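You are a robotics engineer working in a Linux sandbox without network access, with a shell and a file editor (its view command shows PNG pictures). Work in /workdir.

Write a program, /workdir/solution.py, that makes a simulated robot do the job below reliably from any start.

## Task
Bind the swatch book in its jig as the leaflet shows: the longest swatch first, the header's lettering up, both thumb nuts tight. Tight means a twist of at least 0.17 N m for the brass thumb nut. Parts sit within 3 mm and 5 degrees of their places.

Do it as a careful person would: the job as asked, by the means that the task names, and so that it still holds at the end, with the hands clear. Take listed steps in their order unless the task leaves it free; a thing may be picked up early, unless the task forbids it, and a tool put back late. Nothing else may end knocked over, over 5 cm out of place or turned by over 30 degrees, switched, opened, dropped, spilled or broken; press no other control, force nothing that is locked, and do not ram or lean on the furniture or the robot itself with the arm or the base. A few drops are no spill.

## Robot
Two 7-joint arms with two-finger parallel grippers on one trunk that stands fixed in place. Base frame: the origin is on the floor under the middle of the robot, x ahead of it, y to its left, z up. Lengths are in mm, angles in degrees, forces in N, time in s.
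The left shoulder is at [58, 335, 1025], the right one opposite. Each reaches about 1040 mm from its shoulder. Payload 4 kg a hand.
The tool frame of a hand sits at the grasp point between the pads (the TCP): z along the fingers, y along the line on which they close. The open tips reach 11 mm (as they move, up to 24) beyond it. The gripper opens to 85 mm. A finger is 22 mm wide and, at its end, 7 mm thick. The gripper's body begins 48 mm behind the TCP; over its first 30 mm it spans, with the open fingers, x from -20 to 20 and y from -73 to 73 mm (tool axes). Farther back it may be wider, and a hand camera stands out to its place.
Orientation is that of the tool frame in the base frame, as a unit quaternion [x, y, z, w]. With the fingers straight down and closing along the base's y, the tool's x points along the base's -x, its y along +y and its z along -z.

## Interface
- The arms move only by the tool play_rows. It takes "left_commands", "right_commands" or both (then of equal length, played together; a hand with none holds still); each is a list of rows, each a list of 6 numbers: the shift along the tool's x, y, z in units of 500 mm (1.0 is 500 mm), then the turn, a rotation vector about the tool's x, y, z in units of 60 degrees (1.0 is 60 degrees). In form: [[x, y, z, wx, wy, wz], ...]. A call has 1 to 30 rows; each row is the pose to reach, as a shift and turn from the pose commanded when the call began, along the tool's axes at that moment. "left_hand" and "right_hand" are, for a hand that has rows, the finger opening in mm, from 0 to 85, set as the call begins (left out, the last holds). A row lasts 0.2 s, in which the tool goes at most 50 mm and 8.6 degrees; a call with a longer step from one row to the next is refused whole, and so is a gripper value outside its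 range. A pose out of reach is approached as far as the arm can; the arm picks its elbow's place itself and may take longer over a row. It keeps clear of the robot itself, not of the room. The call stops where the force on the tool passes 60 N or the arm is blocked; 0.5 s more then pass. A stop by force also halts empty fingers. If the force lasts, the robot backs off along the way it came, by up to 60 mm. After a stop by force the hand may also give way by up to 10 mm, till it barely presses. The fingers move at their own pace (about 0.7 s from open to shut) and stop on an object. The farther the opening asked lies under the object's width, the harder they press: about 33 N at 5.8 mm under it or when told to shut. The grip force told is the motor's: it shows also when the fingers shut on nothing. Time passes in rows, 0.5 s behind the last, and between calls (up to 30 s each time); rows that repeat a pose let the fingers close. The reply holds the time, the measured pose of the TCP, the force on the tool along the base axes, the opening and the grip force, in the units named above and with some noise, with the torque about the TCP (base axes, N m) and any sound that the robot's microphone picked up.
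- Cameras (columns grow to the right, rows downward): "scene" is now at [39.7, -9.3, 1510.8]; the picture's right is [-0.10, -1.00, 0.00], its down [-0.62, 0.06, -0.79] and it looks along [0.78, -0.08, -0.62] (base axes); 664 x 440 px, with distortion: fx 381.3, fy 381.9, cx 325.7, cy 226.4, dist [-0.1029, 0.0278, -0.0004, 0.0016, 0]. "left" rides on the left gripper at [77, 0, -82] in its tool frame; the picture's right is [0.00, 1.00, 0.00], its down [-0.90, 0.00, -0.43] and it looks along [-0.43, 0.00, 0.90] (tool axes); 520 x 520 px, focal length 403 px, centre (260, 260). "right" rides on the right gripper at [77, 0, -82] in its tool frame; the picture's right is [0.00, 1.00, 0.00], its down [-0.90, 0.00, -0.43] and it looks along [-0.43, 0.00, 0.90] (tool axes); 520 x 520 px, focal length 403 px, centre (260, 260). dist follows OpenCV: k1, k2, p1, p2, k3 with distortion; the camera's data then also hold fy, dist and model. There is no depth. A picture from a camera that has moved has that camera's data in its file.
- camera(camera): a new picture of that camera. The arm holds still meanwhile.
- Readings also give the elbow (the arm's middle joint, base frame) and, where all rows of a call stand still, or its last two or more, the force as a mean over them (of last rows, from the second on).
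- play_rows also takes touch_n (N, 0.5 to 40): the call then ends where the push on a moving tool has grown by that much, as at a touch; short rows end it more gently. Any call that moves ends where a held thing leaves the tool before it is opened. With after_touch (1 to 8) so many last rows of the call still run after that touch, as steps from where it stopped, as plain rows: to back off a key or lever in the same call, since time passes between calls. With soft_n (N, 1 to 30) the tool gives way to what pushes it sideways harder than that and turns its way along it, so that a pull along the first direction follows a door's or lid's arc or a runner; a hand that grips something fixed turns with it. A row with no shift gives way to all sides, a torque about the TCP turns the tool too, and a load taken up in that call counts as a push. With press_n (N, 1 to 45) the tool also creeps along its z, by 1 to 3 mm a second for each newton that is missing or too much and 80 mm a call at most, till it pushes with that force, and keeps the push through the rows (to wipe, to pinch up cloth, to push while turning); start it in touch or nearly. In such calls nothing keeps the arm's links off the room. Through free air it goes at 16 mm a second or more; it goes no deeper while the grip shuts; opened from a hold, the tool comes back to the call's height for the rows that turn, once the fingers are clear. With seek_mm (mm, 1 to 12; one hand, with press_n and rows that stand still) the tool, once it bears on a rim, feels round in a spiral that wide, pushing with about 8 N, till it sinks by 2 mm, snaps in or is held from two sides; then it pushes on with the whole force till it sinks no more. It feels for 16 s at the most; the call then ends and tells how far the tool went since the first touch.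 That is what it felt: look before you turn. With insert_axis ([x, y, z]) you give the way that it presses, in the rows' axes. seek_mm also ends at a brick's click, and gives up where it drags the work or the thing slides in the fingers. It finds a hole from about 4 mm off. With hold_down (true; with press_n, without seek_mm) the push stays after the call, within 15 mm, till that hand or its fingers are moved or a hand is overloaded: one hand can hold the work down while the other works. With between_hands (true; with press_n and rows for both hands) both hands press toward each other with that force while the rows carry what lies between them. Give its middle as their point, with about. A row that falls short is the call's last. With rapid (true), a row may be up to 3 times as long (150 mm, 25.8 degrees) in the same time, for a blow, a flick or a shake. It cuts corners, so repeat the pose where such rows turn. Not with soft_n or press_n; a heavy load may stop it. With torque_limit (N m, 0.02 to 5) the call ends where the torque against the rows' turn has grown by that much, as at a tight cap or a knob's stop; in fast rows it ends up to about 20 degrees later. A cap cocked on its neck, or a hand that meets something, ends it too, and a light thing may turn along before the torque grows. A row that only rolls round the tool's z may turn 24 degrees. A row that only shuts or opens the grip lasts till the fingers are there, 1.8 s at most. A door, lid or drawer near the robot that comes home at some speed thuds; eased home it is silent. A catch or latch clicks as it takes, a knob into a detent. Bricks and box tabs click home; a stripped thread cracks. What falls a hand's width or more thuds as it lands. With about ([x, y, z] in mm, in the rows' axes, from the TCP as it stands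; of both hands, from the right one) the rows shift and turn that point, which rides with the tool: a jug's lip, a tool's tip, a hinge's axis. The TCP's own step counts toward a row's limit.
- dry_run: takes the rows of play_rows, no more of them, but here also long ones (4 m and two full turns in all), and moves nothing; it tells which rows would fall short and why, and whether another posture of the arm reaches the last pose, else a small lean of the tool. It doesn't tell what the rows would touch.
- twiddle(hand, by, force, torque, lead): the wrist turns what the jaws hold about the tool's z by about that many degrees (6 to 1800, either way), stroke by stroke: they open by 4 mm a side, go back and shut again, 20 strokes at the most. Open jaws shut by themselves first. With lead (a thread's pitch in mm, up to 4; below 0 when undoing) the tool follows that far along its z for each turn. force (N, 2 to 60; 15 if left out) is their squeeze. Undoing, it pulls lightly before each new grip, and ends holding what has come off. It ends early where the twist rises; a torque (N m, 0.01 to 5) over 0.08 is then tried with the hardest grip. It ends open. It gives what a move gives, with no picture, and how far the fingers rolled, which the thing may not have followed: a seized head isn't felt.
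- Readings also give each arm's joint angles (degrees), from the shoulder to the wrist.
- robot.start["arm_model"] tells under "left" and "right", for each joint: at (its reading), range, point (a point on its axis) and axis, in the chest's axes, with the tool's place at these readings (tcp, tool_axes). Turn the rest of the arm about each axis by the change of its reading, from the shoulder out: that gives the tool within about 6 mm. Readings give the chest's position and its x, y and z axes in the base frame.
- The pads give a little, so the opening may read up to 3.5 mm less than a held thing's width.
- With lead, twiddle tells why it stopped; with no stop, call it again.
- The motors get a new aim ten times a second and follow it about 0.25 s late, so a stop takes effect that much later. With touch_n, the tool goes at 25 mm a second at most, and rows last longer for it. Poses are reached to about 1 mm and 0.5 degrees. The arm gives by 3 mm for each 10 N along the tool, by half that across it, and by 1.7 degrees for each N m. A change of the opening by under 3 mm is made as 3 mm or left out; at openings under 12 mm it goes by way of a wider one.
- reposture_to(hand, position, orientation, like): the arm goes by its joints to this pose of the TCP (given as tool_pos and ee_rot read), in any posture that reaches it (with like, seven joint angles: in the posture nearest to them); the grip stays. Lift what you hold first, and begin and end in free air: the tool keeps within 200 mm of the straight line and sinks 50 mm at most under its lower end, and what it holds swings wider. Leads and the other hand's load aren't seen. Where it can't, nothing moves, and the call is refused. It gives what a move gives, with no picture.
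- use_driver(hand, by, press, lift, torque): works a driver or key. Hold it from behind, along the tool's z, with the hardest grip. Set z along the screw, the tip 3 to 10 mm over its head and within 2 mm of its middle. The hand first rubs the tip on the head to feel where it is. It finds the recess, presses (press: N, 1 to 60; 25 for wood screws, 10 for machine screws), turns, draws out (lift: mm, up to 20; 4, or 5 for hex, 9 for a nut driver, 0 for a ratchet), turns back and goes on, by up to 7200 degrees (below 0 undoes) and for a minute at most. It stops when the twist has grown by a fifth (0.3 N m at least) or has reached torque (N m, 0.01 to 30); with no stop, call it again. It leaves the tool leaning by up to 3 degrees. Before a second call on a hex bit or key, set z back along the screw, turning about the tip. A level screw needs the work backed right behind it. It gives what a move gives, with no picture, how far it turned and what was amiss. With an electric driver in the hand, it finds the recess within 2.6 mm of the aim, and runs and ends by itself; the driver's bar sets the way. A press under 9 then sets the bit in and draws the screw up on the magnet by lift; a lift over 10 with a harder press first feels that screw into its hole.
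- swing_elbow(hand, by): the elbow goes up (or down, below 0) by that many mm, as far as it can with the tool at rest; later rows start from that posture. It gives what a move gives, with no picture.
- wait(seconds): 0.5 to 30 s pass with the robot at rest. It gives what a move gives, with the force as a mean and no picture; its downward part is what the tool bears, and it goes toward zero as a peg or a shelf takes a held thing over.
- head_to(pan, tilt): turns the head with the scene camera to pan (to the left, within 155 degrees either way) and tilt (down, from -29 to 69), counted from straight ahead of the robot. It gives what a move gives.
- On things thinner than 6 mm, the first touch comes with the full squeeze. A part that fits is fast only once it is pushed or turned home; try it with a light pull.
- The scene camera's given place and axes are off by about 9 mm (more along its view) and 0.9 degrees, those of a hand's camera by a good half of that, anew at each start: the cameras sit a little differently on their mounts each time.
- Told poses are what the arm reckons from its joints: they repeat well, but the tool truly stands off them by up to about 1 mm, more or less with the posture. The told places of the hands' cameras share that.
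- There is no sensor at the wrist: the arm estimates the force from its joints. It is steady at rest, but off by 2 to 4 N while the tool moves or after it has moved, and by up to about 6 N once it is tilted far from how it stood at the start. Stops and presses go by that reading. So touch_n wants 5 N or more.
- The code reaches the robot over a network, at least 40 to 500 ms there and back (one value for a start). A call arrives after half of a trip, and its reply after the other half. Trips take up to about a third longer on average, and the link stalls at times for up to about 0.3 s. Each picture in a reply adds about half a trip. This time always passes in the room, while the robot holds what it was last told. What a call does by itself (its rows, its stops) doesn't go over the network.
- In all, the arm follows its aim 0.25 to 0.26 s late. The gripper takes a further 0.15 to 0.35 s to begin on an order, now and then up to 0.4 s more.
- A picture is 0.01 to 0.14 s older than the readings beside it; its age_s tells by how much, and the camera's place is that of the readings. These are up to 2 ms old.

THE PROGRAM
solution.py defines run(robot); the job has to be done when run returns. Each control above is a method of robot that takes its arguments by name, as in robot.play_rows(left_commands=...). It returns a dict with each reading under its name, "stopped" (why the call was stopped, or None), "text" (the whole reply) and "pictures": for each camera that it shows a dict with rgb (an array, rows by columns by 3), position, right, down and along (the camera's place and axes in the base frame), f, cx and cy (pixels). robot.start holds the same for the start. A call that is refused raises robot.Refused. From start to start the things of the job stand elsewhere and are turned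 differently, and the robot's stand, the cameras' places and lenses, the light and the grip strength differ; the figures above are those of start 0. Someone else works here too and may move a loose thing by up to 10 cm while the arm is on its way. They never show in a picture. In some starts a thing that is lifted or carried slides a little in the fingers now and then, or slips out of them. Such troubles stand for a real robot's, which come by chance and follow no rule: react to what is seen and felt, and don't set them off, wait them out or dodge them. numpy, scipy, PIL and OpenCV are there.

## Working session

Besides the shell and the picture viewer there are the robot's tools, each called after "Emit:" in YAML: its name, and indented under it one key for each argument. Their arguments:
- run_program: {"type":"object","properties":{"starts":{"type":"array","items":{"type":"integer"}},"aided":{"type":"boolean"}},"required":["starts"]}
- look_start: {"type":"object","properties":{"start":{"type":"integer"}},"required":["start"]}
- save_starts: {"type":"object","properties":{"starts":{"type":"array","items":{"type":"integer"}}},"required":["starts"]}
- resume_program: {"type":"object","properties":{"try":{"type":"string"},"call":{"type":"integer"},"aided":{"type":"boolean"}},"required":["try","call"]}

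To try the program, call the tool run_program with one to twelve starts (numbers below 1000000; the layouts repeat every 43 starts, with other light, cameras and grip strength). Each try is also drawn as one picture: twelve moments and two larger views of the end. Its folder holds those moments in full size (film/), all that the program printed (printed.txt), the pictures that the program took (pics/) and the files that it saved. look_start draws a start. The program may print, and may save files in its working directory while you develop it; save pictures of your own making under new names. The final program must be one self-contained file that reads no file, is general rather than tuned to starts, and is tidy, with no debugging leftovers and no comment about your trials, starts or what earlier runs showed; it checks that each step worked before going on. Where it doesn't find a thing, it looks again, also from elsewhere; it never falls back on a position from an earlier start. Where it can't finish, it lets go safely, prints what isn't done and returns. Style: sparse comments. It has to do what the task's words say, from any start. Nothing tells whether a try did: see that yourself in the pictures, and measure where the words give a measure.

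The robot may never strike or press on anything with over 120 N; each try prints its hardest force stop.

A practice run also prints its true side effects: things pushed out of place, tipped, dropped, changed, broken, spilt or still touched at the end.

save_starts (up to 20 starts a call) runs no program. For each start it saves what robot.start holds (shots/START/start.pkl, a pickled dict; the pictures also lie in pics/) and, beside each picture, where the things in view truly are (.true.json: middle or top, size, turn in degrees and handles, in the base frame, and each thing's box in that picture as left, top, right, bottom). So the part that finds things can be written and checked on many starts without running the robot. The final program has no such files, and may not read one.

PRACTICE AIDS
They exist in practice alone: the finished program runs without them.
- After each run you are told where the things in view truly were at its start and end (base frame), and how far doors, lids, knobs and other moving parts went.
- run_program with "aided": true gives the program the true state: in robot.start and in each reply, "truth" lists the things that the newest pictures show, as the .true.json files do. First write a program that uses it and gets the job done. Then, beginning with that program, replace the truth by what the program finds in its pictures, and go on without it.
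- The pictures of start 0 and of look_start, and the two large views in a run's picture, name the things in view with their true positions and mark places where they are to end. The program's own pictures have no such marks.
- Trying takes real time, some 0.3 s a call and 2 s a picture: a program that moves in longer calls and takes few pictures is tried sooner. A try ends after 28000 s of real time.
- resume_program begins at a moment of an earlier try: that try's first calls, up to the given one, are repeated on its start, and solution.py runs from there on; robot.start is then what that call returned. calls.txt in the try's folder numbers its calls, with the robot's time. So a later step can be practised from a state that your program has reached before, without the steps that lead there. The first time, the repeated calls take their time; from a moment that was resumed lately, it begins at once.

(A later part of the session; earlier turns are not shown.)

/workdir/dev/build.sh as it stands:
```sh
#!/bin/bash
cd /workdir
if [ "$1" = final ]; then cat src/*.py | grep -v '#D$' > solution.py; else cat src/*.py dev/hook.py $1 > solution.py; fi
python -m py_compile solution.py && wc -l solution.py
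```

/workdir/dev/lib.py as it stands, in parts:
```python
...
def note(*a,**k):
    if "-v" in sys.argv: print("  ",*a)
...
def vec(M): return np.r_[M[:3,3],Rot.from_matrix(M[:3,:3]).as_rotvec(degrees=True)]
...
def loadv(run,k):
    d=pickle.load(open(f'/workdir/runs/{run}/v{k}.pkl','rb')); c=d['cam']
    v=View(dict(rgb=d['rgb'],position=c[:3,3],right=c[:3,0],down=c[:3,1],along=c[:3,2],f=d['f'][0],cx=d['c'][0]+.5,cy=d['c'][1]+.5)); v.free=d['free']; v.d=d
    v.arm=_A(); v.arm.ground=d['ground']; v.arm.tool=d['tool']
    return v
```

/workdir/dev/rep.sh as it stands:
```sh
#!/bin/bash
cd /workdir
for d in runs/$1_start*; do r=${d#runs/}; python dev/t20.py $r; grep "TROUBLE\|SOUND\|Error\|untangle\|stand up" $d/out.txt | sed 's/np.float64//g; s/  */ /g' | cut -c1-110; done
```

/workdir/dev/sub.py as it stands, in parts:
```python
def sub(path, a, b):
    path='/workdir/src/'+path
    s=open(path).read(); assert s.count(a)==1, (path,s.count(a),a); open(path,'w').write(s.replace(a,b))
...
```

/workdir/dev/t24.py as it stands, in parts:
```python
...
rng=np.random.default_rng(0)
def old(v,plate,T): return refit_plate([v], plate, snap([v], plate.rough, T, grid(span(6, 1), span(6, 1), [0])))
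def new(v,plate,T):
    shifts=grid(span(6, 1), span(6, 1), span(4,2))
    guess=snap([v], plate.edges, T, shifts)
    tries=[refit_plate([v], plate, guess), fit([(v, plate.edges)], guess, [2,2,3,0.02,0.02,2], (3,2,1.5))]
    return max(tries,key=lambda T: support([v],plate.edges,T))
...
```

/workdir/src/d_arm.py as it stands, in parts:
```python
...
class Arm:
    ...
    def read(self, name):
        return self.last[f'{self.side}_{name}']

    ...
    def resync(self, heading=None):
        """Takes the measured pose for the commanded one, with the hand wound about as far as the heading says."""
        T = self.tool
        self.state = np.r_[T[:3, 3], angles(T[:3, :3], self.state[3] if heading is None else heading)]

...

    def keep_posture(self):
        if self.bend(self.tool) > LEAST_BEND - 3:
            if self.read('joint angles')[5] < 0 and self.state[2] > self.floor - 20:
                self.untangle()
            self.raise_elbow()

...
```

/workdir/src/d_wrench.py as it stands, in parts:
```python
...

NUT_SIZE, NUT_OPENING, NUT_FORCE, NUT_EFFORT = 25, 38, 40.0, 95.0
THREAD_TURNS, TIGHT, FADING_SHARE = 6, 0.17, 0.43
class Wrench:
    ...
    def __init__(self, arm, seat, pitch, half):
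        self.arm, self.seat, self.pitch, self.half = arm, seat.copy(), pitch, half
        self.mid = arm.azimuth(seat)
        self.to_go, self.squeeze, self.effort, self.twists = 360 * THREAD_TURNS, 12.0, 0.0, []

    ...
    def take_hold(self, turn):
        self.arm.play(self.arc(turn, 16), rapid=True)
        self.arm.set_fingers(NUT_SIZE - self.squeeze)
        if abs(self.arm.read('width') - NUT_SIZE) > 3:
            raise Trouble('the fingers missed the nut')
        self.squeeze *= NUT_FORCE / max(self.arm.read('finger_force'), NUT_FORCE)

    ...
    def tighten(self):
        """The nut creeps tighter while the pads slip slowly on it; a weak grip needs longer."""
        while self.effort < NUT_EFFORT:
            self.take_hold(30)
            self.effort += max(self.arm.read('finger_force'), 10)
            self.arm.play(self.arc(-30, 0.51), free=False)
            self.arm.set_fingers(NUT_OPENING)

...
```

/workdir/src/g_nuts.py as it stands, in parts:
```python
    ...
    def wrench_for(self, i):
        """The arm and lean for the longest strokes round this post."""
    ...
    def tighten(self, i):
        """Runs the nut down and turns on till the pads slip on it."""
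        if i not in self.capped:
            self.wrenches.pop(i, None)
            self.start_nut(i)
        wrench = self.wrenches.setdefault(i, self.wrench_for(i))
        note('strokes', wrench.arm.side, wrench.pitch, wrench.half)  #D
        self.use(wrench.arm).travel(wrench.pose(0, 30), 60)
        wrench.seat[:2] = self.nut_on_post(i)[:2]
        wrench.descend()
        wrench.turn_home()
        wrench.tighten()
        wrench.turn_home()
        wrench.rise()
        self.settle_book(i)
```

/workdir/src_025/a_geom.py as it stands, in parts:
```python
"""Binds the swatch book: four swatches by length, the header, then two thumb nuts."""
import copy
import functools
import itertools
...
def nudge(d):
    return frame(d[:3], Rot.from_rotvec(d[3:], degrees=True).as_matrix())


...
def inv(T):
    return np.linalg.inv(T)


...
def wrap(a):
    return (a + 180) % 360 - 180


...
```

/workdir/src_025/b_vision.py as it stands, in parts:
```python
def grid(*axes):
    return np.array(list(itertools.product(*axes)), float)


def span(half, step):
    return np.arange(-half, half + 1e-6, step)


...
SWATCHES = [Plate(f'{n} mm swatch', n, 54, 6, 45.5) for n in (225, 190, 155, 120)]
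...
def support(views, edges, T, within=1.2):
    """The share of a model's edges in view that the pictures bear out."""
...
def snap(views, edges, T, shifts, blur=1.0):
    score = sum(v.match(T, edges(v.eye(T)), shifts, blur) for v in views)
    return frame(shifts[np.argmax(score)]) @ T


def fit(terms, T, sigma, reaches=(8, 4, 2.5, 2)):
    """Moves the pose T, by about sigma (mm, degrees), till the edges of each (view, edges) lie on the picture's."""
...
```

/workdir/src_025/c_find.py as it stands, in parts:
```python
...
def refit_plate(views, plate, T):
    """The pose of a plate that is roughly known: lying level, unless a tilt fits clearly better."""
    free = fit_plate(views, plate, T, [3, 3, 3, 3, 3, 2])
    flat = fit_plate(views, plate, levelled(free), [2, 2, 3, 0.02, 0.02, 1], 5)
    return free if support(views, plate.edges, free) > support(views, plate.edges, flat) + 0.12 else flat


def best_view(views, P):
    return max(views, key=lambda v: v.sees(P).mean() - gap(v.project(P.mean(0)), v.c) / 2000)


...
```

```bash
cd /workdir/dev; cat > t25.py <<'E'
from lib import *
import re,os
exec(open('t24.py').read().split("for f in")[0])
rows=[]
for f in sorted(glob.glob('/workdir/runs/03[389]*/out.txt')):
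    run=f.split('/')[-2]
    for l in open(f):
        m=re.search(r' hover: (\d+) mm swatch \[(.*?)\].*\[v(\d+)\]',l)
        if not m: continue
        plate=[p for p in SWATCHES if p.length==int(m.group(1))][0]
        v=loadv(run,m.group(3)); now=v.d['items'][0][0]; d=np.array(m.group(2).split(),float); T=now@inv(nudge(d))
        a,b=old(v,plate,T),new(v,plate,T)
        rows.append([support([v],plate.edges,a),support([v],plate.edges,b),*abs(vec(inv(a)@b))])
rows=np.array(rows); print(len(rows),rows.min(0),rows.max(0),rows.mean(0))
E
python t25.py
python - <<'E'
from sub import *
sub('c_find.py','''def best_view(''','''def locate_plate(v, plate, T):
    """The pose of a plate that lies within a few mm of T."""
    T = snap([v], plate.edges, T, grid(span(6, 1), span(6, 1), span(4, 2)))
    tries = [refit_plate([v], plate, T), fit([(v, plate.edges)], T, [2, 2, 3, 0.02, 0.02, 2], (3, 2, 1.5))]
    return max(tries, key=lambda T: support([v], plate.edges, T))


def best_view(''')
sub('f_plates.py','''refit_plate([v], plate, snap([v], plate.rough, T, grid(span(6, 1), span(6, 1), [0])))''','''locate_plate(v, plate, T)''')
sub('d_arm.py','''    def keep_posture(self):
''','''    def turn_shoulder(self):
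        """A shoulder that faces backward is near its stop; the same pose can be had with it facing forward."""
        joints = self.read('joint angles')
        like = [wrap(joints[0] + 180), -joints[1], wrap(joints[2] + 180), *joints[3:]]
        note('shoulder', self.side, joints)  #D
        with contextlib.suppress(self.robot.Refused):
            self.last = self.robot.reposture_to(hand=self.side, position=self.read('tool_pos'),
                                                orientation=self.read('ee_rot'), like=like)
            self.resync()

    def keep_posture(self):
        joints = self.read('joint angles')
        if joints[1] < 0 and abs(joints[0]) > 90 and self.state[2] > self.floor + 60 and not self.held:
            self.turn_shoulder()
''')
sub('a_geom.py','import copy\n','import contextlib\nimport copy\n')
sub('d_wrench.py','NUT_SIZE, NUT_OPENING, NUT_FORCE, NUT_EFFORT = 25, 38, 40.0, 95.0','NUT_SIZE, NUT_OPENING, NUT_FORCE = 25, 38, 40.0')
sub('d_wrench.py','self.to_go, self.squeeze, self.effort, self.twists = 360 * THREAD_TURNS, 12.0, 0.0, []','self.to_go, self.squeeze, self.slow_turns, self.twists = 360 * THREAD_TURNS, 12.0, 0, []')
sub('d_wrench.py','''        while self.effort < NUT_EFFORT:
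            self.take_hold(30)
            self.effort += max(self.arm.read('finger_force'), 10)
''','''        while self.slow_turns < np.clip((2.5 * TIGHT - np.mean(self.twists)) / 0.06, 2, 5):
            self.take_hold(30)
            self.slow_turns += 1
''')
sub('g_nuts.py','''        wrench = self.wrenches.setdefault(i, self.wrench_for(i))
''','''        if i in self.wrenches:
            self.wrenches[i].half = max(self.wrenches[i].half - 20, 30)
        wrench = self.wrenches.setdefault(i, self.wrench_for(i))
''')
E
cd ..; dev/build.sh
```

```text
59 [0.98 0.98 0.   0.   0.   0.   0.   0.  ] [1.   1.   0.01 0.   0.01 0.   0.   0.  ] [1. 1. 0. 0. 0. 0. 0. 0.]
1666 solution.py
```

Emit:
run_program:
  starts: [53,51,56,57,58,59,60,44]
  aided: true

```text
start 53: the program ran to its end; ended at 1321 s after 678 calls; force stops 0; side effects: none; picture: runs/042_start53/film.png
truly, at the start (base frame, mm): blue linen swatch middle [700.0, 245.0, 763.0], turned -180.0 degrees; cream linen swatch middle [700.0, -215.0, 763.0], turned -180.0 degrees; red linen swatch middle [700.0, 155.0, 763.0], turned -180.0 degrees; yellow linen swatch middle [700.0, -305.0, 763.0], turned -180.0 degrees; walnut header middle [620.0, 20.0, 764.0], turned -90.0 degrees; brass thumb nut middle [670.0, -119.0, 759.0], turned 81.0 degrees; brass thumb nut middle [558.0, -29.0, 759.0], turned 2.0 degrees
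truly, at the end (base frame, mm): blue linen swatch middle [729.0, -21.0, 763.0], turned -91.0 degrees; cream linen swatch middle [730.0, -4.0, 769.0], turned -91.0 degrees; red linen swatch middle [730.0, 14.0, 775.0], turned -90.0 degrees; yellow linen swatch middle [730.0, 32.0, 781.0], turned -91.0 degrees; walnut header middle [731.0, 47.0, 788.0], turned -91.0 degrees; brass thumb nut middle [730.0, 18.0, 800.0], turned 30.0 degrees; brass thumb nut middle [731.0, 75.0, 800.0], turned -84.0 degrees
The swatch book is bound; the nuts hold against about 0.20 and 0.20 N m.

start 51: the program ran to its end; ended at 1309 s after 666 calls; force stops 0; side effects: none; picture: runs/042_start51/film.png
truly, at the start (base frame, mm): blue linen swatch middle [750.0, 295.0, 763.0], turned -180.0 degrees; cream linen swatch middle [750.0, -165.0, 763.0], turned -180.0 degrees; red linen swatch middle [750.0, 205.0, 763.0], turned -180.0 degrees; yellow linen swatch middle [750.0, -255.0, 763.0], turned -180.0 degrees; walnut header middle [670.0, 70.0, 764.0], turned -90.0 degrees; brass thumb nut middle [782.0, -314.0, 759.0], turned 3.0 degrees; brass thumb nut middle [659.0, -38.0, 759.0], turned 38.0 degrees
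truly, at the end (base frame, mm): blue linen swatch middle [779.0, 29.0, 763.0], turned -91.0 degrees; cream linen swatch middle [779.0, 46.0, 769.0], turned -91.0 degrees; red linen swatch middle [779.0, 64.0, 775.0], turned -92.0 degrees; yellow linen swatch middle [780.0, 81.0, 781.0], turned -91.0 degrees; walnut header middle [780.0, 97.0, 788.0], turned -90.0 degrees; brass thumb nut middle [780.0, 68.0, 800.0], turned -49.0 degrees; brass thumb nut middle [781.0, 125.0, 800.0], turned -11.0 degrees
truly, parts that move: yellow air stapler magazine slide slides from 0 (shut) to 110 (open) mm: 0 at the start, 0 to 0 on the way, 0 at the end
The swatch book is bound; the nuts hold against about 0.35 and 0.32 N m.

start 56: the program ran to its end; ended at 1411 s after 784 calls; force stops 0; side effects: none; picture: runs/042_start56/film.png
truly, at the start (base frame, mm): blue linen swatch middle [650.0, 145.0, 763.0], turned 180.0 degrees; cream linen swatch middle [650.0, -315.0, 763.0], turned 180.0 degrees; red linen swatch middle [650.0, 55.0, 763.0], turned 180.0 degrees; yellow linen swatch middle [650.0, -405.0, 763.0], turned 180.0 degrees; walnut header middle [570.0, -80.0, 764.0], turned -90.0 degrees; brass thumb nut middle [519.0, -332.0, 759.0], turned 83.0 degrees; brass thumb nut middle [585.0, -184.0, 759.0], turned 150.0 degrees; binding jig middle [650.0, -130.0, 750.0], turned -90.0 degrees; swatch book back middle [680.0, -130.0, 778.0], turned -90.0 degrees
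truly, at the end (base frame, mm): blue linen swatch middle [680.0, -121.0, 763.0], turned -91.0 degrees; cream linen swatch middle [680.0, -103.0, 769.0], turned -90.0 degrees; red linen swatch middle [680.0, -86.0, 775.0], turned -90.0 degrees; yellow linen swatch middle [680.0, -68.0, 781.0], turned -90.0 degrees; walnut header middle [681.0, -53.0, 788.0], turned -90.0 degrees; brass thumb nut middle [680.0, -82.0, 800.0], turned 75.0 degrees; brass thumb nut middle [681.0, -25.0, 800.0], turned 64.0 degrees; seat foam middle [830.0, 550.0, 772.0]; bare seat pad middle [830.0, 550.0, 747.0], turned -94.0 degrees
The swatch book is bound; the nuts hold against about 0.34 and 0.34 N m.

start 57: the program ran to its end; ended at 1462 s after 653 calls; force stops 0; side effects: none; picture: runs/042_start57/film.png
truly, at the start (base frame, mm): blue linen swatch middle [650.0, 245.0, 763.0], turned 180.0 degrees; cream linen swatch middle [650.0, -215.0, 763.0], turned 180.0 degrees; red linen swatch middle [650.0, 155.0, 763.0], turned 180.0 degrees; yellow linen swatch middle [650.0, -305.0, 763.0], turned 180.0 degrees; walnut header middle [570.0, 20.0, 764.0], turned -90.0 degrees; brass thumb nut middle [509.0, -207.0, 759.0], turned 164.0 degrees; brass thumb nut middle [539.0, -137.0, 759.0], turned 30.0 degrees; binding jig middle [650.0, -30.0, 750.0], turned -90.0 degrees; swatch book back middle [680.0, -30.0, 778.0], turned -90.0 degrees
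truly, at the end (base frame, mm): blue linen swatch middle [680.0, -21.0, 763.0], turned -90.0 degrees; cream linen swatch middle [680.0, -4.0, 769.0], turned -90.0 degrees; red linen swatch middle [681.0, 14.0, 775.0], turned -91.0 degrees; yellow linen swatch middle [681.0, 31.0, 781.0], turned -91.0 degrees; walnut header middle [681.0, 46.0, 788.0], turned -91.0 degrees; brass thumb nut middle [681.0, 18.0, 800.0], turned 80.0 degrees; brass thumb nut middle [681.0, 75.0, 800.0], turned 9.0 degrees; loose thread middle [516.0, 778.0, 741.0]; seat foam middle [830.0, 650.0, 772.0]; bare seat pad middle [830.0, 650.0, 747.0], turned -94.0 degrees
The swatch book is bound; the nuts hold against about 0.26 and 0.30 N m.

start 58: the program ran to its end; ended at 1482 s after 676 calls; force stops 0; side effects: none; picture: runs/042_start58/film.png
truly, at the start (base frame, mm): blue linen swatch middle [700.0, 195.0, 763.0], turned 180.0 degrees; cream linen swatch middle [700.0, -265.0, 763.0], turned 180.0 degrees; red linen swatch middle [700.0, 105.0, 763.0], turned 180.0 degrees; yellow linen swatch middle [700.0, -355.0, 763.0], turned 180.0 degrees; walnut header middle [620.0, -30.0, 764.0], turned -90.0 degrees; brass thumb nut middle [589.0, 44.0, 759.0], turned 102.0 degrees; brass thumb nut middle [561.0, -69.0, 759.0], turned 116.0 degrees; binding jig middle [700.0, -80.0, 750.0], turned -90.0 degrees; swatch book back middle [730.0, -80.0, 778.0], turned -90.0 degrees
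truly, at the end (base frame, mm): blue linen swatch middle [730.0, -71.0, 763.0], turned -91.0 degrees; cream linen swatch middle [730.0, -53.0, 769.0], turned -90.0 degrees; red linen swatch middle [730.0, -36.0, 775.0], turned -90.0 degrees; yellow linen swatch middle [730.0, -19.0, 781.0], turned -90.0 degrees; walnut header middle [730.0, -5.0, 788.0], turned -91.0 degrees; brass thumb nut middle [730.0, 24.0, 800.0], turned 23.0 degrees; brass thumb nut middle [730.0, -33.0, 800.0], turned 42.0 degrees; yellow air stapler magazine slide middle [365.0, 818.0, 762.0], slid to 0.0 (shut 0.0, open 110.0); yellow air stapler trigger middle [414.0, 864.0, 762.0], turned to -0.0 degrees (shut 0.0, open 14.0); blue-striped screwdriver middle [652.0, 926.0, 755.0], turned 25.0 degrees; yellow air stapler middle [383.0, 881.0, 762.0], turned -82.0 degrees
truly, parts that move: yellow air stapler magazine slide slides from 0 (shut) to 110 (open) mm: 0 at the start, 0 to 0 on the way, 0 at the end; yellow air stapler trigger turns from 0 (shut) to 14 (open) degrees: -0 at the start, -0 to -0 on the way, -0 at the end
The swatch book is bound; the nuts hold against about 0.23 and 0.25 N m.

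start 59: the program ran to its end; ended at 1424 s after 644 calls; force stops 0; side effects: none; picture: runs/042_start59/film.png
truly, at the start (base frame, mm): blue linen swatch middle [650.0, 145.0, 763.0], turned 180.0 degrees; cream linen swatch middle [650.0, -315.0, 763.0], turned 180.0 degrees; red linen swatch middle [650.0, 55.0, 763.0], turned 180.0 degrees; yellow linen swatch middle [650.0, -405.0, 763.0], turned 180.0 degrees; walnut header middle [570.0, -80.0, 764.0], turned -90.0 degrees; brass thumb nut middle [487.0, -184.0, 749.0], turned -50.0 degrees; brass thumb nut middle [712.0, -482.0, 749.0], turned -33.0 degrees; binding jig middle [650.0, -130.0, 750.0], turned -90.0 degrees; swatch book back middle [680.0, -130.0, 778.0], turned -90.0 degrees
truly, at the end (base frame, mm): blue linen swatch middle [680.0, -122.0, 763.0], turned -91.0 degrees; cream linen swatch middle [681.0, -104.0, 769.0], turned -90.0 degrees; red linen swatch middle [680.0, -86.0, 775.0], turned -90.0 degrees; yellow linen swatch middle [681.0, -69.0, 781.0], turned -90.0 degrees; walnut header middle [680.0, -54.0, 788.0], turned -91.0 degrees; brass thumb nut middle [681.0, -25.0, 800.0], turned 165.0 degrees; brass thumb nut middle [680.0, -82.0, 800.0], turned -4.0 degrees; seat foam middle [830.0, 550.0, 772.0]; bare seat pad middle [830.0, 550.0, 747.0], turned -94.0 degrees
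The swatch book is bound; the nuts hold against about 0.43 and 0.43 N m.

start 60: the program ran to its end; ended at 1370 s after 654 calls; force stops 0; side effects: none; picture: runs/042_start60/film.png
truly, at the start (base frame, mm): blue linen swatch middle [650.0, 245.0, 763.0], turned 180.0 degrees; cream linen swatch middle [650.0, -215.0, 763.0], turned 180.0 degrees; red linen swatch middle [650.0, 155.0, 763.0], turned 180.0 degrees; yellow linen swatch middle [650.0, -305.0, 763.0], turned 180.0 degrees; walnut header middle [570.0, 20.0, 764.0], turned -90.0 degrees; brass thumb nut middle [616.0, -104.0, 759.0], turned 140.0 degrees; brass thumb nut middle [534.0, -138.0, 759.0], turned 28.0 degrees; binding jig middle [650.0, -30.0, 750.0], turned -90.0 degrees; swatch book back middle [680.0, -30.0, 778.0], turned -90.0 degrees
truly, at the end (base frame, mm): blue linen swatch middle [680.0, -22.0, 763.0], turned -91.0 degrees; cream linen swatch middle [680.0, -4.0, 769.0], turned -90.0 degrees; red linen swatch middle [680.0, 14.0, 775.0], turned -91.0 degrees; yellow linen swatch middle [680.0, 31.0, 781.0], turned -91.0 degrees; walnut header middle [680.0, 46.0, 788.0], turned -91.0 degrees; brass thumb nut middle [681.0, 74.0, 800.0], turned 55.0 degrees; brass thumb nut middle [680.0, 17.0, 800.0], turned -74.0 degrees; seat foam middle [830.0, 650.0, 772.0]; bare seat pad middle [830.0, 650.0, 747.0], turned -94.0 degrees
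The swatch book is bound; the nuts hold against about 0.29 and 0.33 N m.

start 44: the program ran to its end; ended at 1516 s after 685 calls; force stops 0; side effects: none; picture: runs/042_start44/film.png
truly, at the start (base frame, mm): blue linen swatch middle [650.0, 195.0, 763.0], turned 180.0 degrees; cream linen swatch middle [650.0, -265.0, 763.0], turned 180.0 degrees; red linen swatch middle [650.0, 105.0, 763.0], turned 180.0 degrees; yellow linen swatch middle [650.0, -355.0, 763.0], turned 180.0 degrees; walnut header middle [570.0, -30.0, 764.0], turned -90.0 degrees; brass thumb nut middle [535.0, 121.0, 759.0], turned -32.0 degrees; brass thumb nut middle [744.0, -333.0, 759.0], turned -142.0 degrees; binding jig middle [650.0, -80.0, 750.0], turned -90.0 degrees; swatch book back middle [680.0, -80.0, 778.0], turned -90.0 degrees
truly, at the end (base frame, mm): blue linen swatch middle [680.0, -70.0, 763.0], turned -91.0 degrees; cream linen swatch middle [680.0, -53.0, 769.0], turned -90.0 degrees; red linen swatch middle [681.0, -36.0, 775.0], turned -91.0 degrees; yellow linen swatch middle [681.0, -18.0, 781.0], turned -91.0 degrees; walnut header middle [681.0, -4.0, 788.0], turned -91.0 degrees; brass thumb nut middle [681.0, 25.0, 800.0], turned -77.0 degrees; brass thumb nut middle [680.0, -32.0, 800.0], turned 122.0 degrees; seat foam middle [830.0, 600.0, 772.0]; bare seat pad middle [830.0, 600.0, 747.0], turned -94.0 degrees
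The swatch book is bound; the nuts hold against about 0.32 and 0.31 N m.
```

```bash
cd /workdir; dev/rep.sh 042 | cut -c1-200; grep -h "shoulder" runs/042*/out.txt; grep -h "hover: header" runs/042*/out.txt | cut -c1-100; cat dev/t20.py
```

```text
042_start44 | (806 0) F38.40 T0.32 F38.50 T0.32 (800 32) (800 32) | (806 0) F38.90 T0.29 F38.70 T0.33 (800 42)
217 t388 TROUBLE: the fingers did not get it
042_start51 | (806 0) F38.80 T0.44 F38.40 T0.25 (800 32) (800 32) | (806 0) F38.50 T0.38 F39.00 T0.27 (800 40)
042_start53 | (806 0) F28.10 T0.20 F27.70 T0.20 (800 36) (800 36) | (806 0) F27.90 T0.24 F27.80 T0.15 (800 36) (800 36)
042_start56 | (806 0) F38.70 T0.37 F38.70 T0.31 (800 34) (800 34) | (806 0) F38.50 T0.40 F38.80 T0.28 (800 38) (800 38)
88 t132 TROUBLE: it slipped out of the fingers
482 t826 TROUBLE: it slipped out of the fingers
523 t888 TROUBLE: it slipped out of the fingers
042_start57 | (806 0) F33.40 T0.30 F33.60 T0.21 (800 35) (800 35) | (806 0) F33.20 T0.33 F33.80 T0.27 (800 38) (800 38)
042_start58 | (806 0) F34.40 T0.27 F34.10 T0.20 (800 27) | (806 0) F37.30 T0.27 F39.90 T0.23 (800 35) (800 35)
042_start59 | (806 0) F39.40 T0.48 F39.20 T0.39 (800 39) (800 38) | (806 0) F39.40 T0.51 F39.60 T0.36 (800 43) (800 43)
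212 t368 stand up: left [ 476.24 -186.49 768.11 11.13 50. 0. ] [ 420. -7.48 770.02 -103.42 23.28 -0. ] 38
042_start60 | (806 0) F39.90 T0.31 F39.80 T0.28 (800 33) (800 32) | (806 0) F40.40 T0.36 F39.40 T0.30 (800 36) (800 35)
0 t0 shoulder: left [138.8, -44.9, 81.6, 86.4, 44.9, 98.5, 127.8]
0 t0 shoulder: left [138.9, -45.9, 82.4, 88.7, 45.8, 96.3, 126.7]
208 t368 dry: left hand would fall short: row 7, 8, 9, 10 (row 7: joint 7 at its end (1 is at the shoulder); short by 16.0 mm and 45.0 degrees; another posture of the arm reaches the last pose)
209 t368 dry: left hand would fall short: row 7, 8, 9, 10 (row 7: joint 7 at its end (1 is at the shoulder); short by 16.0 mm and 44.0 degrees; another posture of the arm reaches the last pose)
210 t368 dry: left hand would fall short: row 7, 8, 9, 10 (row 7: joint 7 at its end (1 is at the shoulder); short by 14.0 mm and 41.0 degrees; another posture of the arm reaches the last pose)
211 t368 dry: left hand would fall short: row 7, 8, 9, 10 (row 7: joint 7 at its end (1 is at the shoulder); short by 13.0 mm and 37.0 degrees; another posture of the arm reaches the last pose)
179 t319 hover: header [-0.12  1.63 -0.73 -0.    0.   -0.16] 0.97 [v26]
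199 t319 hover: header [-0.84 -1.13  1.23  0.   -0.    0.01] 0.93 [v27]
187 t271 hover: header [-0.56 -2.33 -1.07 -0.    0.   -0.25] 0.98 [v26]
217 t301 hover: header [-0.3   1.47 -1.57 -0.    0.   -0.1 ] 0.99 [v27]
176 t319 hover: header [ 0.36  1.56 -1.86 -0.   -0.   -0.43] 0.94 [v26]
201 t335 hover: header [-0.88 -1.49 -0.47  0.    0.   -0.1 ] 0.95 [v30]
177 t311 hover: header [-1.68  0.59 -1.39 -0.    0.   -0.16] 0.96 [v26]
190 t319 hover: header [-0.12  1.66  0.52 -0.    0.   -0.15] 0.95 [v26]
import pickle,sys,re
for run in sys.argv[1:]:
    out=[];y0=None
    for l in open(f'/workdir/runs/{run}/out.txt'):
        if 'strokes: l' in l or 'strokes: r' in l: y0=None; out.append('|')
        if 'twist:' in l: out.append('F'+l.split()[-1]+' T'+l.split()[-2])
        if 'nut on post' in l:
            d=pickle.load(open(f"/workdir/runs/{run}/{re.findall(r'v[0-9]+',l)[-1]}.pkl",'rb')); p=d['items'][0][0][:3,3]
            t=min((t for t in d['truth'] if 'nut' in t['name']),key=lambda t:abs(t['centre'][0]-p[0])+abs(t['centre'][1]-p[1]))
            if y0 is None: y0=t['yaw']
            out.append(f"({t['centre'][2]:.0f} {(y0-t['yaw']+180)%360-180:.0f})")
    print(run,' '.join(out))
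```

View /workdir/runs/042_start53/film.png

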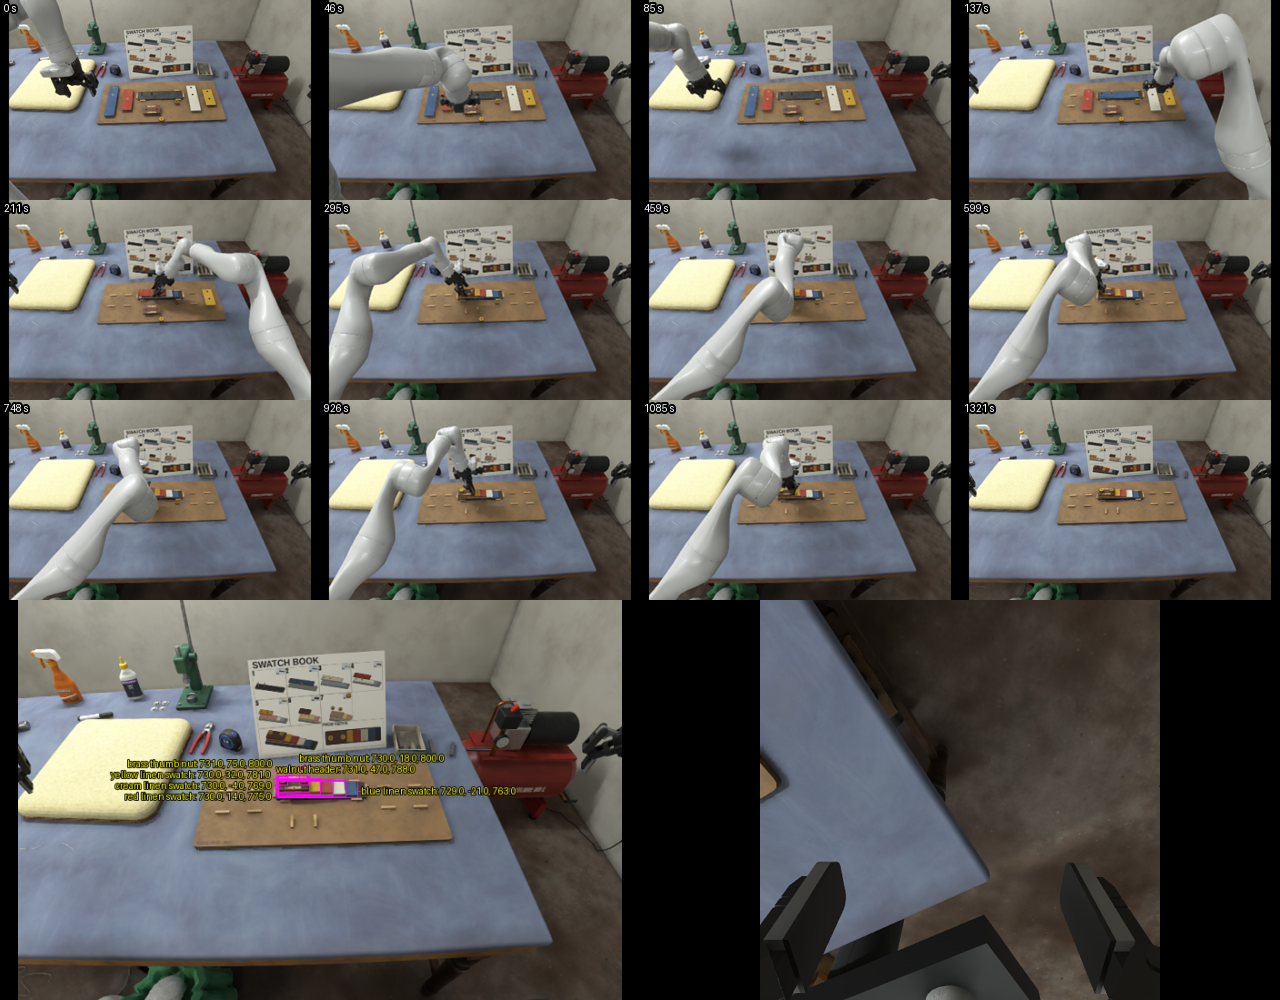

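```bash
cd /workdir; grep -n -B6 -A8 "TROUBLE" runs/042_start44/out.txt | sed 's/np.float64//g; s/  */ /g' | cut -c1-230; echo; grep -n -B3 -A6 "TROUBLE" runs/042_start56/out.txt | grep -v "swing\|swung\|dry" | sed 's/np.float64//g; s/  */ /g' | cut -c1-200
```

```text
69-207 t362 nut: (([535.14, 121.37, 759.72]), (0.3582334885899416)) 0.92 [v32]
70-210 t373 dry: every row is in reach
71-210 t373 nut plan: right [529.37 121.37 780.25 0. 35. -0. ] [675.61 24.05 828.93 9.74 35. 0. ] 38
72-212 t380 swing: right 31.86 36.61 [80.8, 53.1, 42.4, 87.8, -7.5, 27.0, -51.7]
73-213 t383 swung: [187.1, -43.9, 1306.1] [67.1, 47.8, 17.0, 87.0, 33.8, 30.8, -84.2] [-0.54 -0.42 -0.59 0.07 0.08 -0.22] head pan, tilt: [-3.3, 50.4]
74-214 t383 nut hover: [-0.91 -0.2 -0.16] 0.97 [v33]
75:217 t388 TROUBLE: the fingers did not get it
76-242 t432 survey: [649.48 -80.28 752.4 0. -0. 89.91] [681.17 -3.48 760.4 0. -0. 89.75] {} [([529.09, 198.04, 762.4 ]), ([677.42, 44.92, 789.4 ]), ([ 744.53, -334.37, 762.4 ])]
77-248 t447 nut: (([680.74, 44.35, 775.12]), (91.19813213233392)) 0.01 [v34]
78-252 t456 nut: (([529.72, 198.64, 758.91]), (0.8793579324221391)) 0.92 [v35]
79-255 t467 dry: every row is in reach
80-255 t467 nut plan: right [524.3 196.67 779.44 20. 35. 0. ] [675.61 24.05 828.93 9.74 35. 0. ] 38
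81-259 t477 nut hover: [-0.14 -0.71 0.15] 0.93 [v36]
82-267 t491 nut hand: [ 0.38 0.03 4.72 -0.01 0.15 0. ] 0.95 [v37]
83-270 t495 nut hand: [ 0.11 -0.04 -1.96 -0. 0.34 0. ] 0.87 [v38]

20-79 t117 plan: 190 mm swatch right [-61.25 0. 11.87] [ 0. 20. -0.] 0.00 14.88
21-82 t124 hover: 190 mm swatch [ 0.36 -0.02 0.25 -0. -0. 0.04] 1.00 [v8]
22-88 t132 stop: right ['stopped in row 7 (right hand): the held thing left the tool; the commanded pose is now the measured one']
23:88 t132 TROUBLE: it slipped out of the fingers
24-111 t165 survey: [ 649.72 -129.82 751.61 0. 0. 90.01] [680.36 -53.68 759.61 0. 0. 90.14] {91: ([571.57, -80.14, 768.79, 0. , -0. , 90.15]), 155: ([681.49, 55.36, 765.34, -0. , 0. , 0.09]), 190: ([ 
26-112 t165 plan: 190 mm swatch right [-71.25 0. 11.87] [ 0. 20. -0.] 0.00 14.76
27-114 t172 hover: 190 mm swatch [-0.21 0.2 -0.24 -0. 0. -0.03] 1.00 [v9]
28-123 t185 hand: 190 mm swatch [ 0.62 -0.07 -7.27 -0.15 3.61 -0.06] 1.00 1.00 [v10]
29-123 t185 posts: [ 0.24 0.21 0. -0. -0. -0.07] 759.61 0.83 [v11]
--
99-473 t809 nut plan: left [ 515.12 -326.72 778.9 -60. 35. 0. ] [675.76 -77.5 828.34 -33.5 35. 0. ] 38
100-477 t819 nut hover: [ 1.1 0.91 -0.42] 0.86 [v44]
101-482 t826 stop: left ['stopped in row 3 (left hand): the held thing left the tool; the commanded pose is now the measured one']
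102:482 t826 TROUBLE: it slipped out of the fingers
105-507 t858 survey: [ 649.72 -129.82 751.61 0. 0. 90.01] [680.69 -52.32 761.31 0. -0. 90.2 ] {} [([ 522.9 , -329.88, 761.61])]
106-511 t864 nut: (([ 522.75, -329.41, 760.93]), (2.389156036068403)) 0.84 [v45]
108-514 t871 nut plan: left [ 518.7 -324.58 778.46 -50. 35. 0. ] [675.54 -77.35 826.84 -33.5 35. 0. ] 38
109-518 t881 nut hover: [ 0.31 0.71 -0.13] 0.84 [v46]
110-523 t888 stop: left ['stopped in row 3 (left hand): the held thing left the tool; the commanded pose is now the measured one']
111:523 t888 TROUBLE: it slipped out of the fingers
112-547 t921 survey: [ 649.72 -129.82 751.61 0. 0. 90.01] [680.69 -52.32 761.31 0. -0. 90.2 ] {} [([658.7 , -55.42, 804.61]), ([697.13, -48.42, 804.61]), ([ 522.57, -328.59, 761.61])]
115-552 t930 nut: (([660.37, -58.91, 801.02]), (93.65306436655828)) 0.07 [v47]
116-556 t936 nut: (([700.76, -45.34, 805.48]), (92.50075560152422)) 0.05 [v48]
117-560 t944 nut: (([ 522.58, -328.1 , 760.64]), (3.283490671441537)) 0.85 [v49]
```

```bash
cd /workdir; cp -r src src_042; dev/build.sh final; python -m pyflakes solution.py 2>&1 | head; awk 'length>120{print FILENAME": "FNR": "length": "$0}' src/*.py | grep -v '#D$' | cut -c1-200; python - <<'E'
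import ast,re
s=open('/workdir/solution.py').read(); t=ast.parse(s)
names=[n.name for n in ast.walk(t) if isinstance(n,(ast.FunctionDef,ast.ClassDef))]
names+=[x.id for n in t.body if isinstance(n,ast.Assign) for g in n.targets for x in ast.walk(g) if isinstance(x,ast.Name)]
names+=[n.attr for n in ast.walk(t) if isinstance(n,ast.Attribute) and isinstance(n.ctx,ast.Store)]
print([n for n in set(names) if len(re.findall(r'\b'+n+r'\b',s))<2])
E
```

```text
1601 solution.py
python3.13: No module named pyflakes
src/b_vision.py: 49: 121:                       segment([t, w - r, z], [t, r - w, z], pitch), segment([t + r, -w, z], [h - r, -w, z], 1.5 * pitch)]
src/b_vision.py: 78: 130:         return [(T @ frame([self.head - self.length / 2 + s * apart, 0, -self.thick - 4]), np.array([4, 20, 4])) for s in (-1, 1)]
src/b_vision.py: 86: 134:                       + [segment([a, y, 0], [b, y, 0], 1.0) for a, b, y in ((-21.5, -16, -24.7), (-1.5, 4, -24.7), (-1.5, 4, -16.1))])
src/b_vision.py: 136: 128:         E += [segment([x, y + s * out, z - 35.5], [x, y + s * out, z - 6], 1.5) for x, out in ((11, 6.6), (11, 1.45), (-11, 0))]
src/c_find.py: 13: 124:     tries = [fit(terms, frame(s) @ T, [5, 5, 5, 0.7, 0.7, 0.7], (8, 6, 4, 3, 2, 2)) for s in shifts[np.argsort(-score)[:4]]]
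src/c_find.py: 62: 128:     around = [cv2.warpAffine(ring, np.c_[np.eye(2), 2.1 * r * toward(a)[:2]], grey.shape[::-1], borderMode=cv2.BORDER_REPLICATE)
src/c_find.py: 133: 124:     return {plate: refit_plate([best_view(views, apply(T, plate.rim[:, :3]))], plate, T) for plate, (_, T) in found.items()}
src/c_find.py: 180: 130:     return [apply(T, np.vstack([circle(z * UP, r, 20)[:, :3] for z in ends])) for r, ends in ((12.4, (-4.8, 4.8)), (7, (-9, -5)))]
src/d_arm.py: 102: 122:         return abs(wound) < 150 and wrist[0] > 230 and not self.overreach(wrist) and not self.overreach(wrist + lift * UP)
src/d_wrench.py: 29: 125:         return [self.arm.state_of(self.pose(turn)) for turn in np.linspace(start, end, int(abs(end - start) / step) + 2)[1:]]
src/e_job.py: 115: 130:         hulls = [h for i in self.capped for z in (9, 16) for h in nut_hulls(self.book @ frame(HOLES[i] + (self.height + z) * UP))]
src/e_job.py: 151: 129:         boxes += [(self.book @ frame(HOLES[i] + (self.height + 10) * UP), np.array([12.5, 12.5, 10]), 12.5) for i in self.capped]
src/e_job.py: 162: 125:         if P[:, 2].min() < self.board[2, 3] - BOARD.thick - 0.8 or distance(P, *BOARD.box(raised(self.board, -0.8), 10)) < 0:
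src/f_plates.py: 9: 126:         for T, way, s, pitch in itertools.product(poses, ways, range(25, min(plate.length - 14, limit), 10), range(0, 61, 5)):
src/f_plates.py: 12: 122:                 options = [(arm, G) for arm in self.arms if arm.reaches(T @ grip) for G in goals if arm.reaches(G @ grip)]
src/f_plates.py: 126: 121:         for G in sorted(goals, key=lambda G: abs(G[1, 3] - self.book[1, 3] + 60) + 2 * (self.book[0, 3] - G[0, 3]))[:12]:
src/g_nuts.py: 44: 129:                         cost = 6 / room + max(7 - depth, 0) + back / 2 + (max(-pitch, 0) / 10) ** 2 + 2 * (opening < NUT_OPENING)
src/g_nuts.py: 45: 132:                         grips += [(cost + (wrap(heading - arm.azimuth(T[:3, 3])) / 100) ** 2 + arm.strain(tool), arm, tool, opening)
src/g_nuts.py: 53: 130:         """The tool's pose that stands the held nut upright at this place, or as near it as leans allow, and what tilt is left."""
src/g_nuts.py: 121: 121:         """Takes a nut so that the camera will look down its bore; gives the arm and the nut's pose in the tool frame."""
src/g_nuts.py: 162: 127:                 arm.play([arm.state_of(frame(radius * toward(a)) @ raised(tool, -2.5)) for a in range(0, 361, 30)], free=False)
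src/g_nuts.py: 219: 140:             T = snap([v], nut_edges, frame(self.wrenches[i].centre), grid(span(within, within / 9), span(within, within / 9), span(6, 1.5)))
src/h_run.py: 25: 124:     steps += [(f'tighten the {which} nut', functools.partial(job.tighten, i)) for i, which in enumerate(('outer', 'inner'))]
['run']
```

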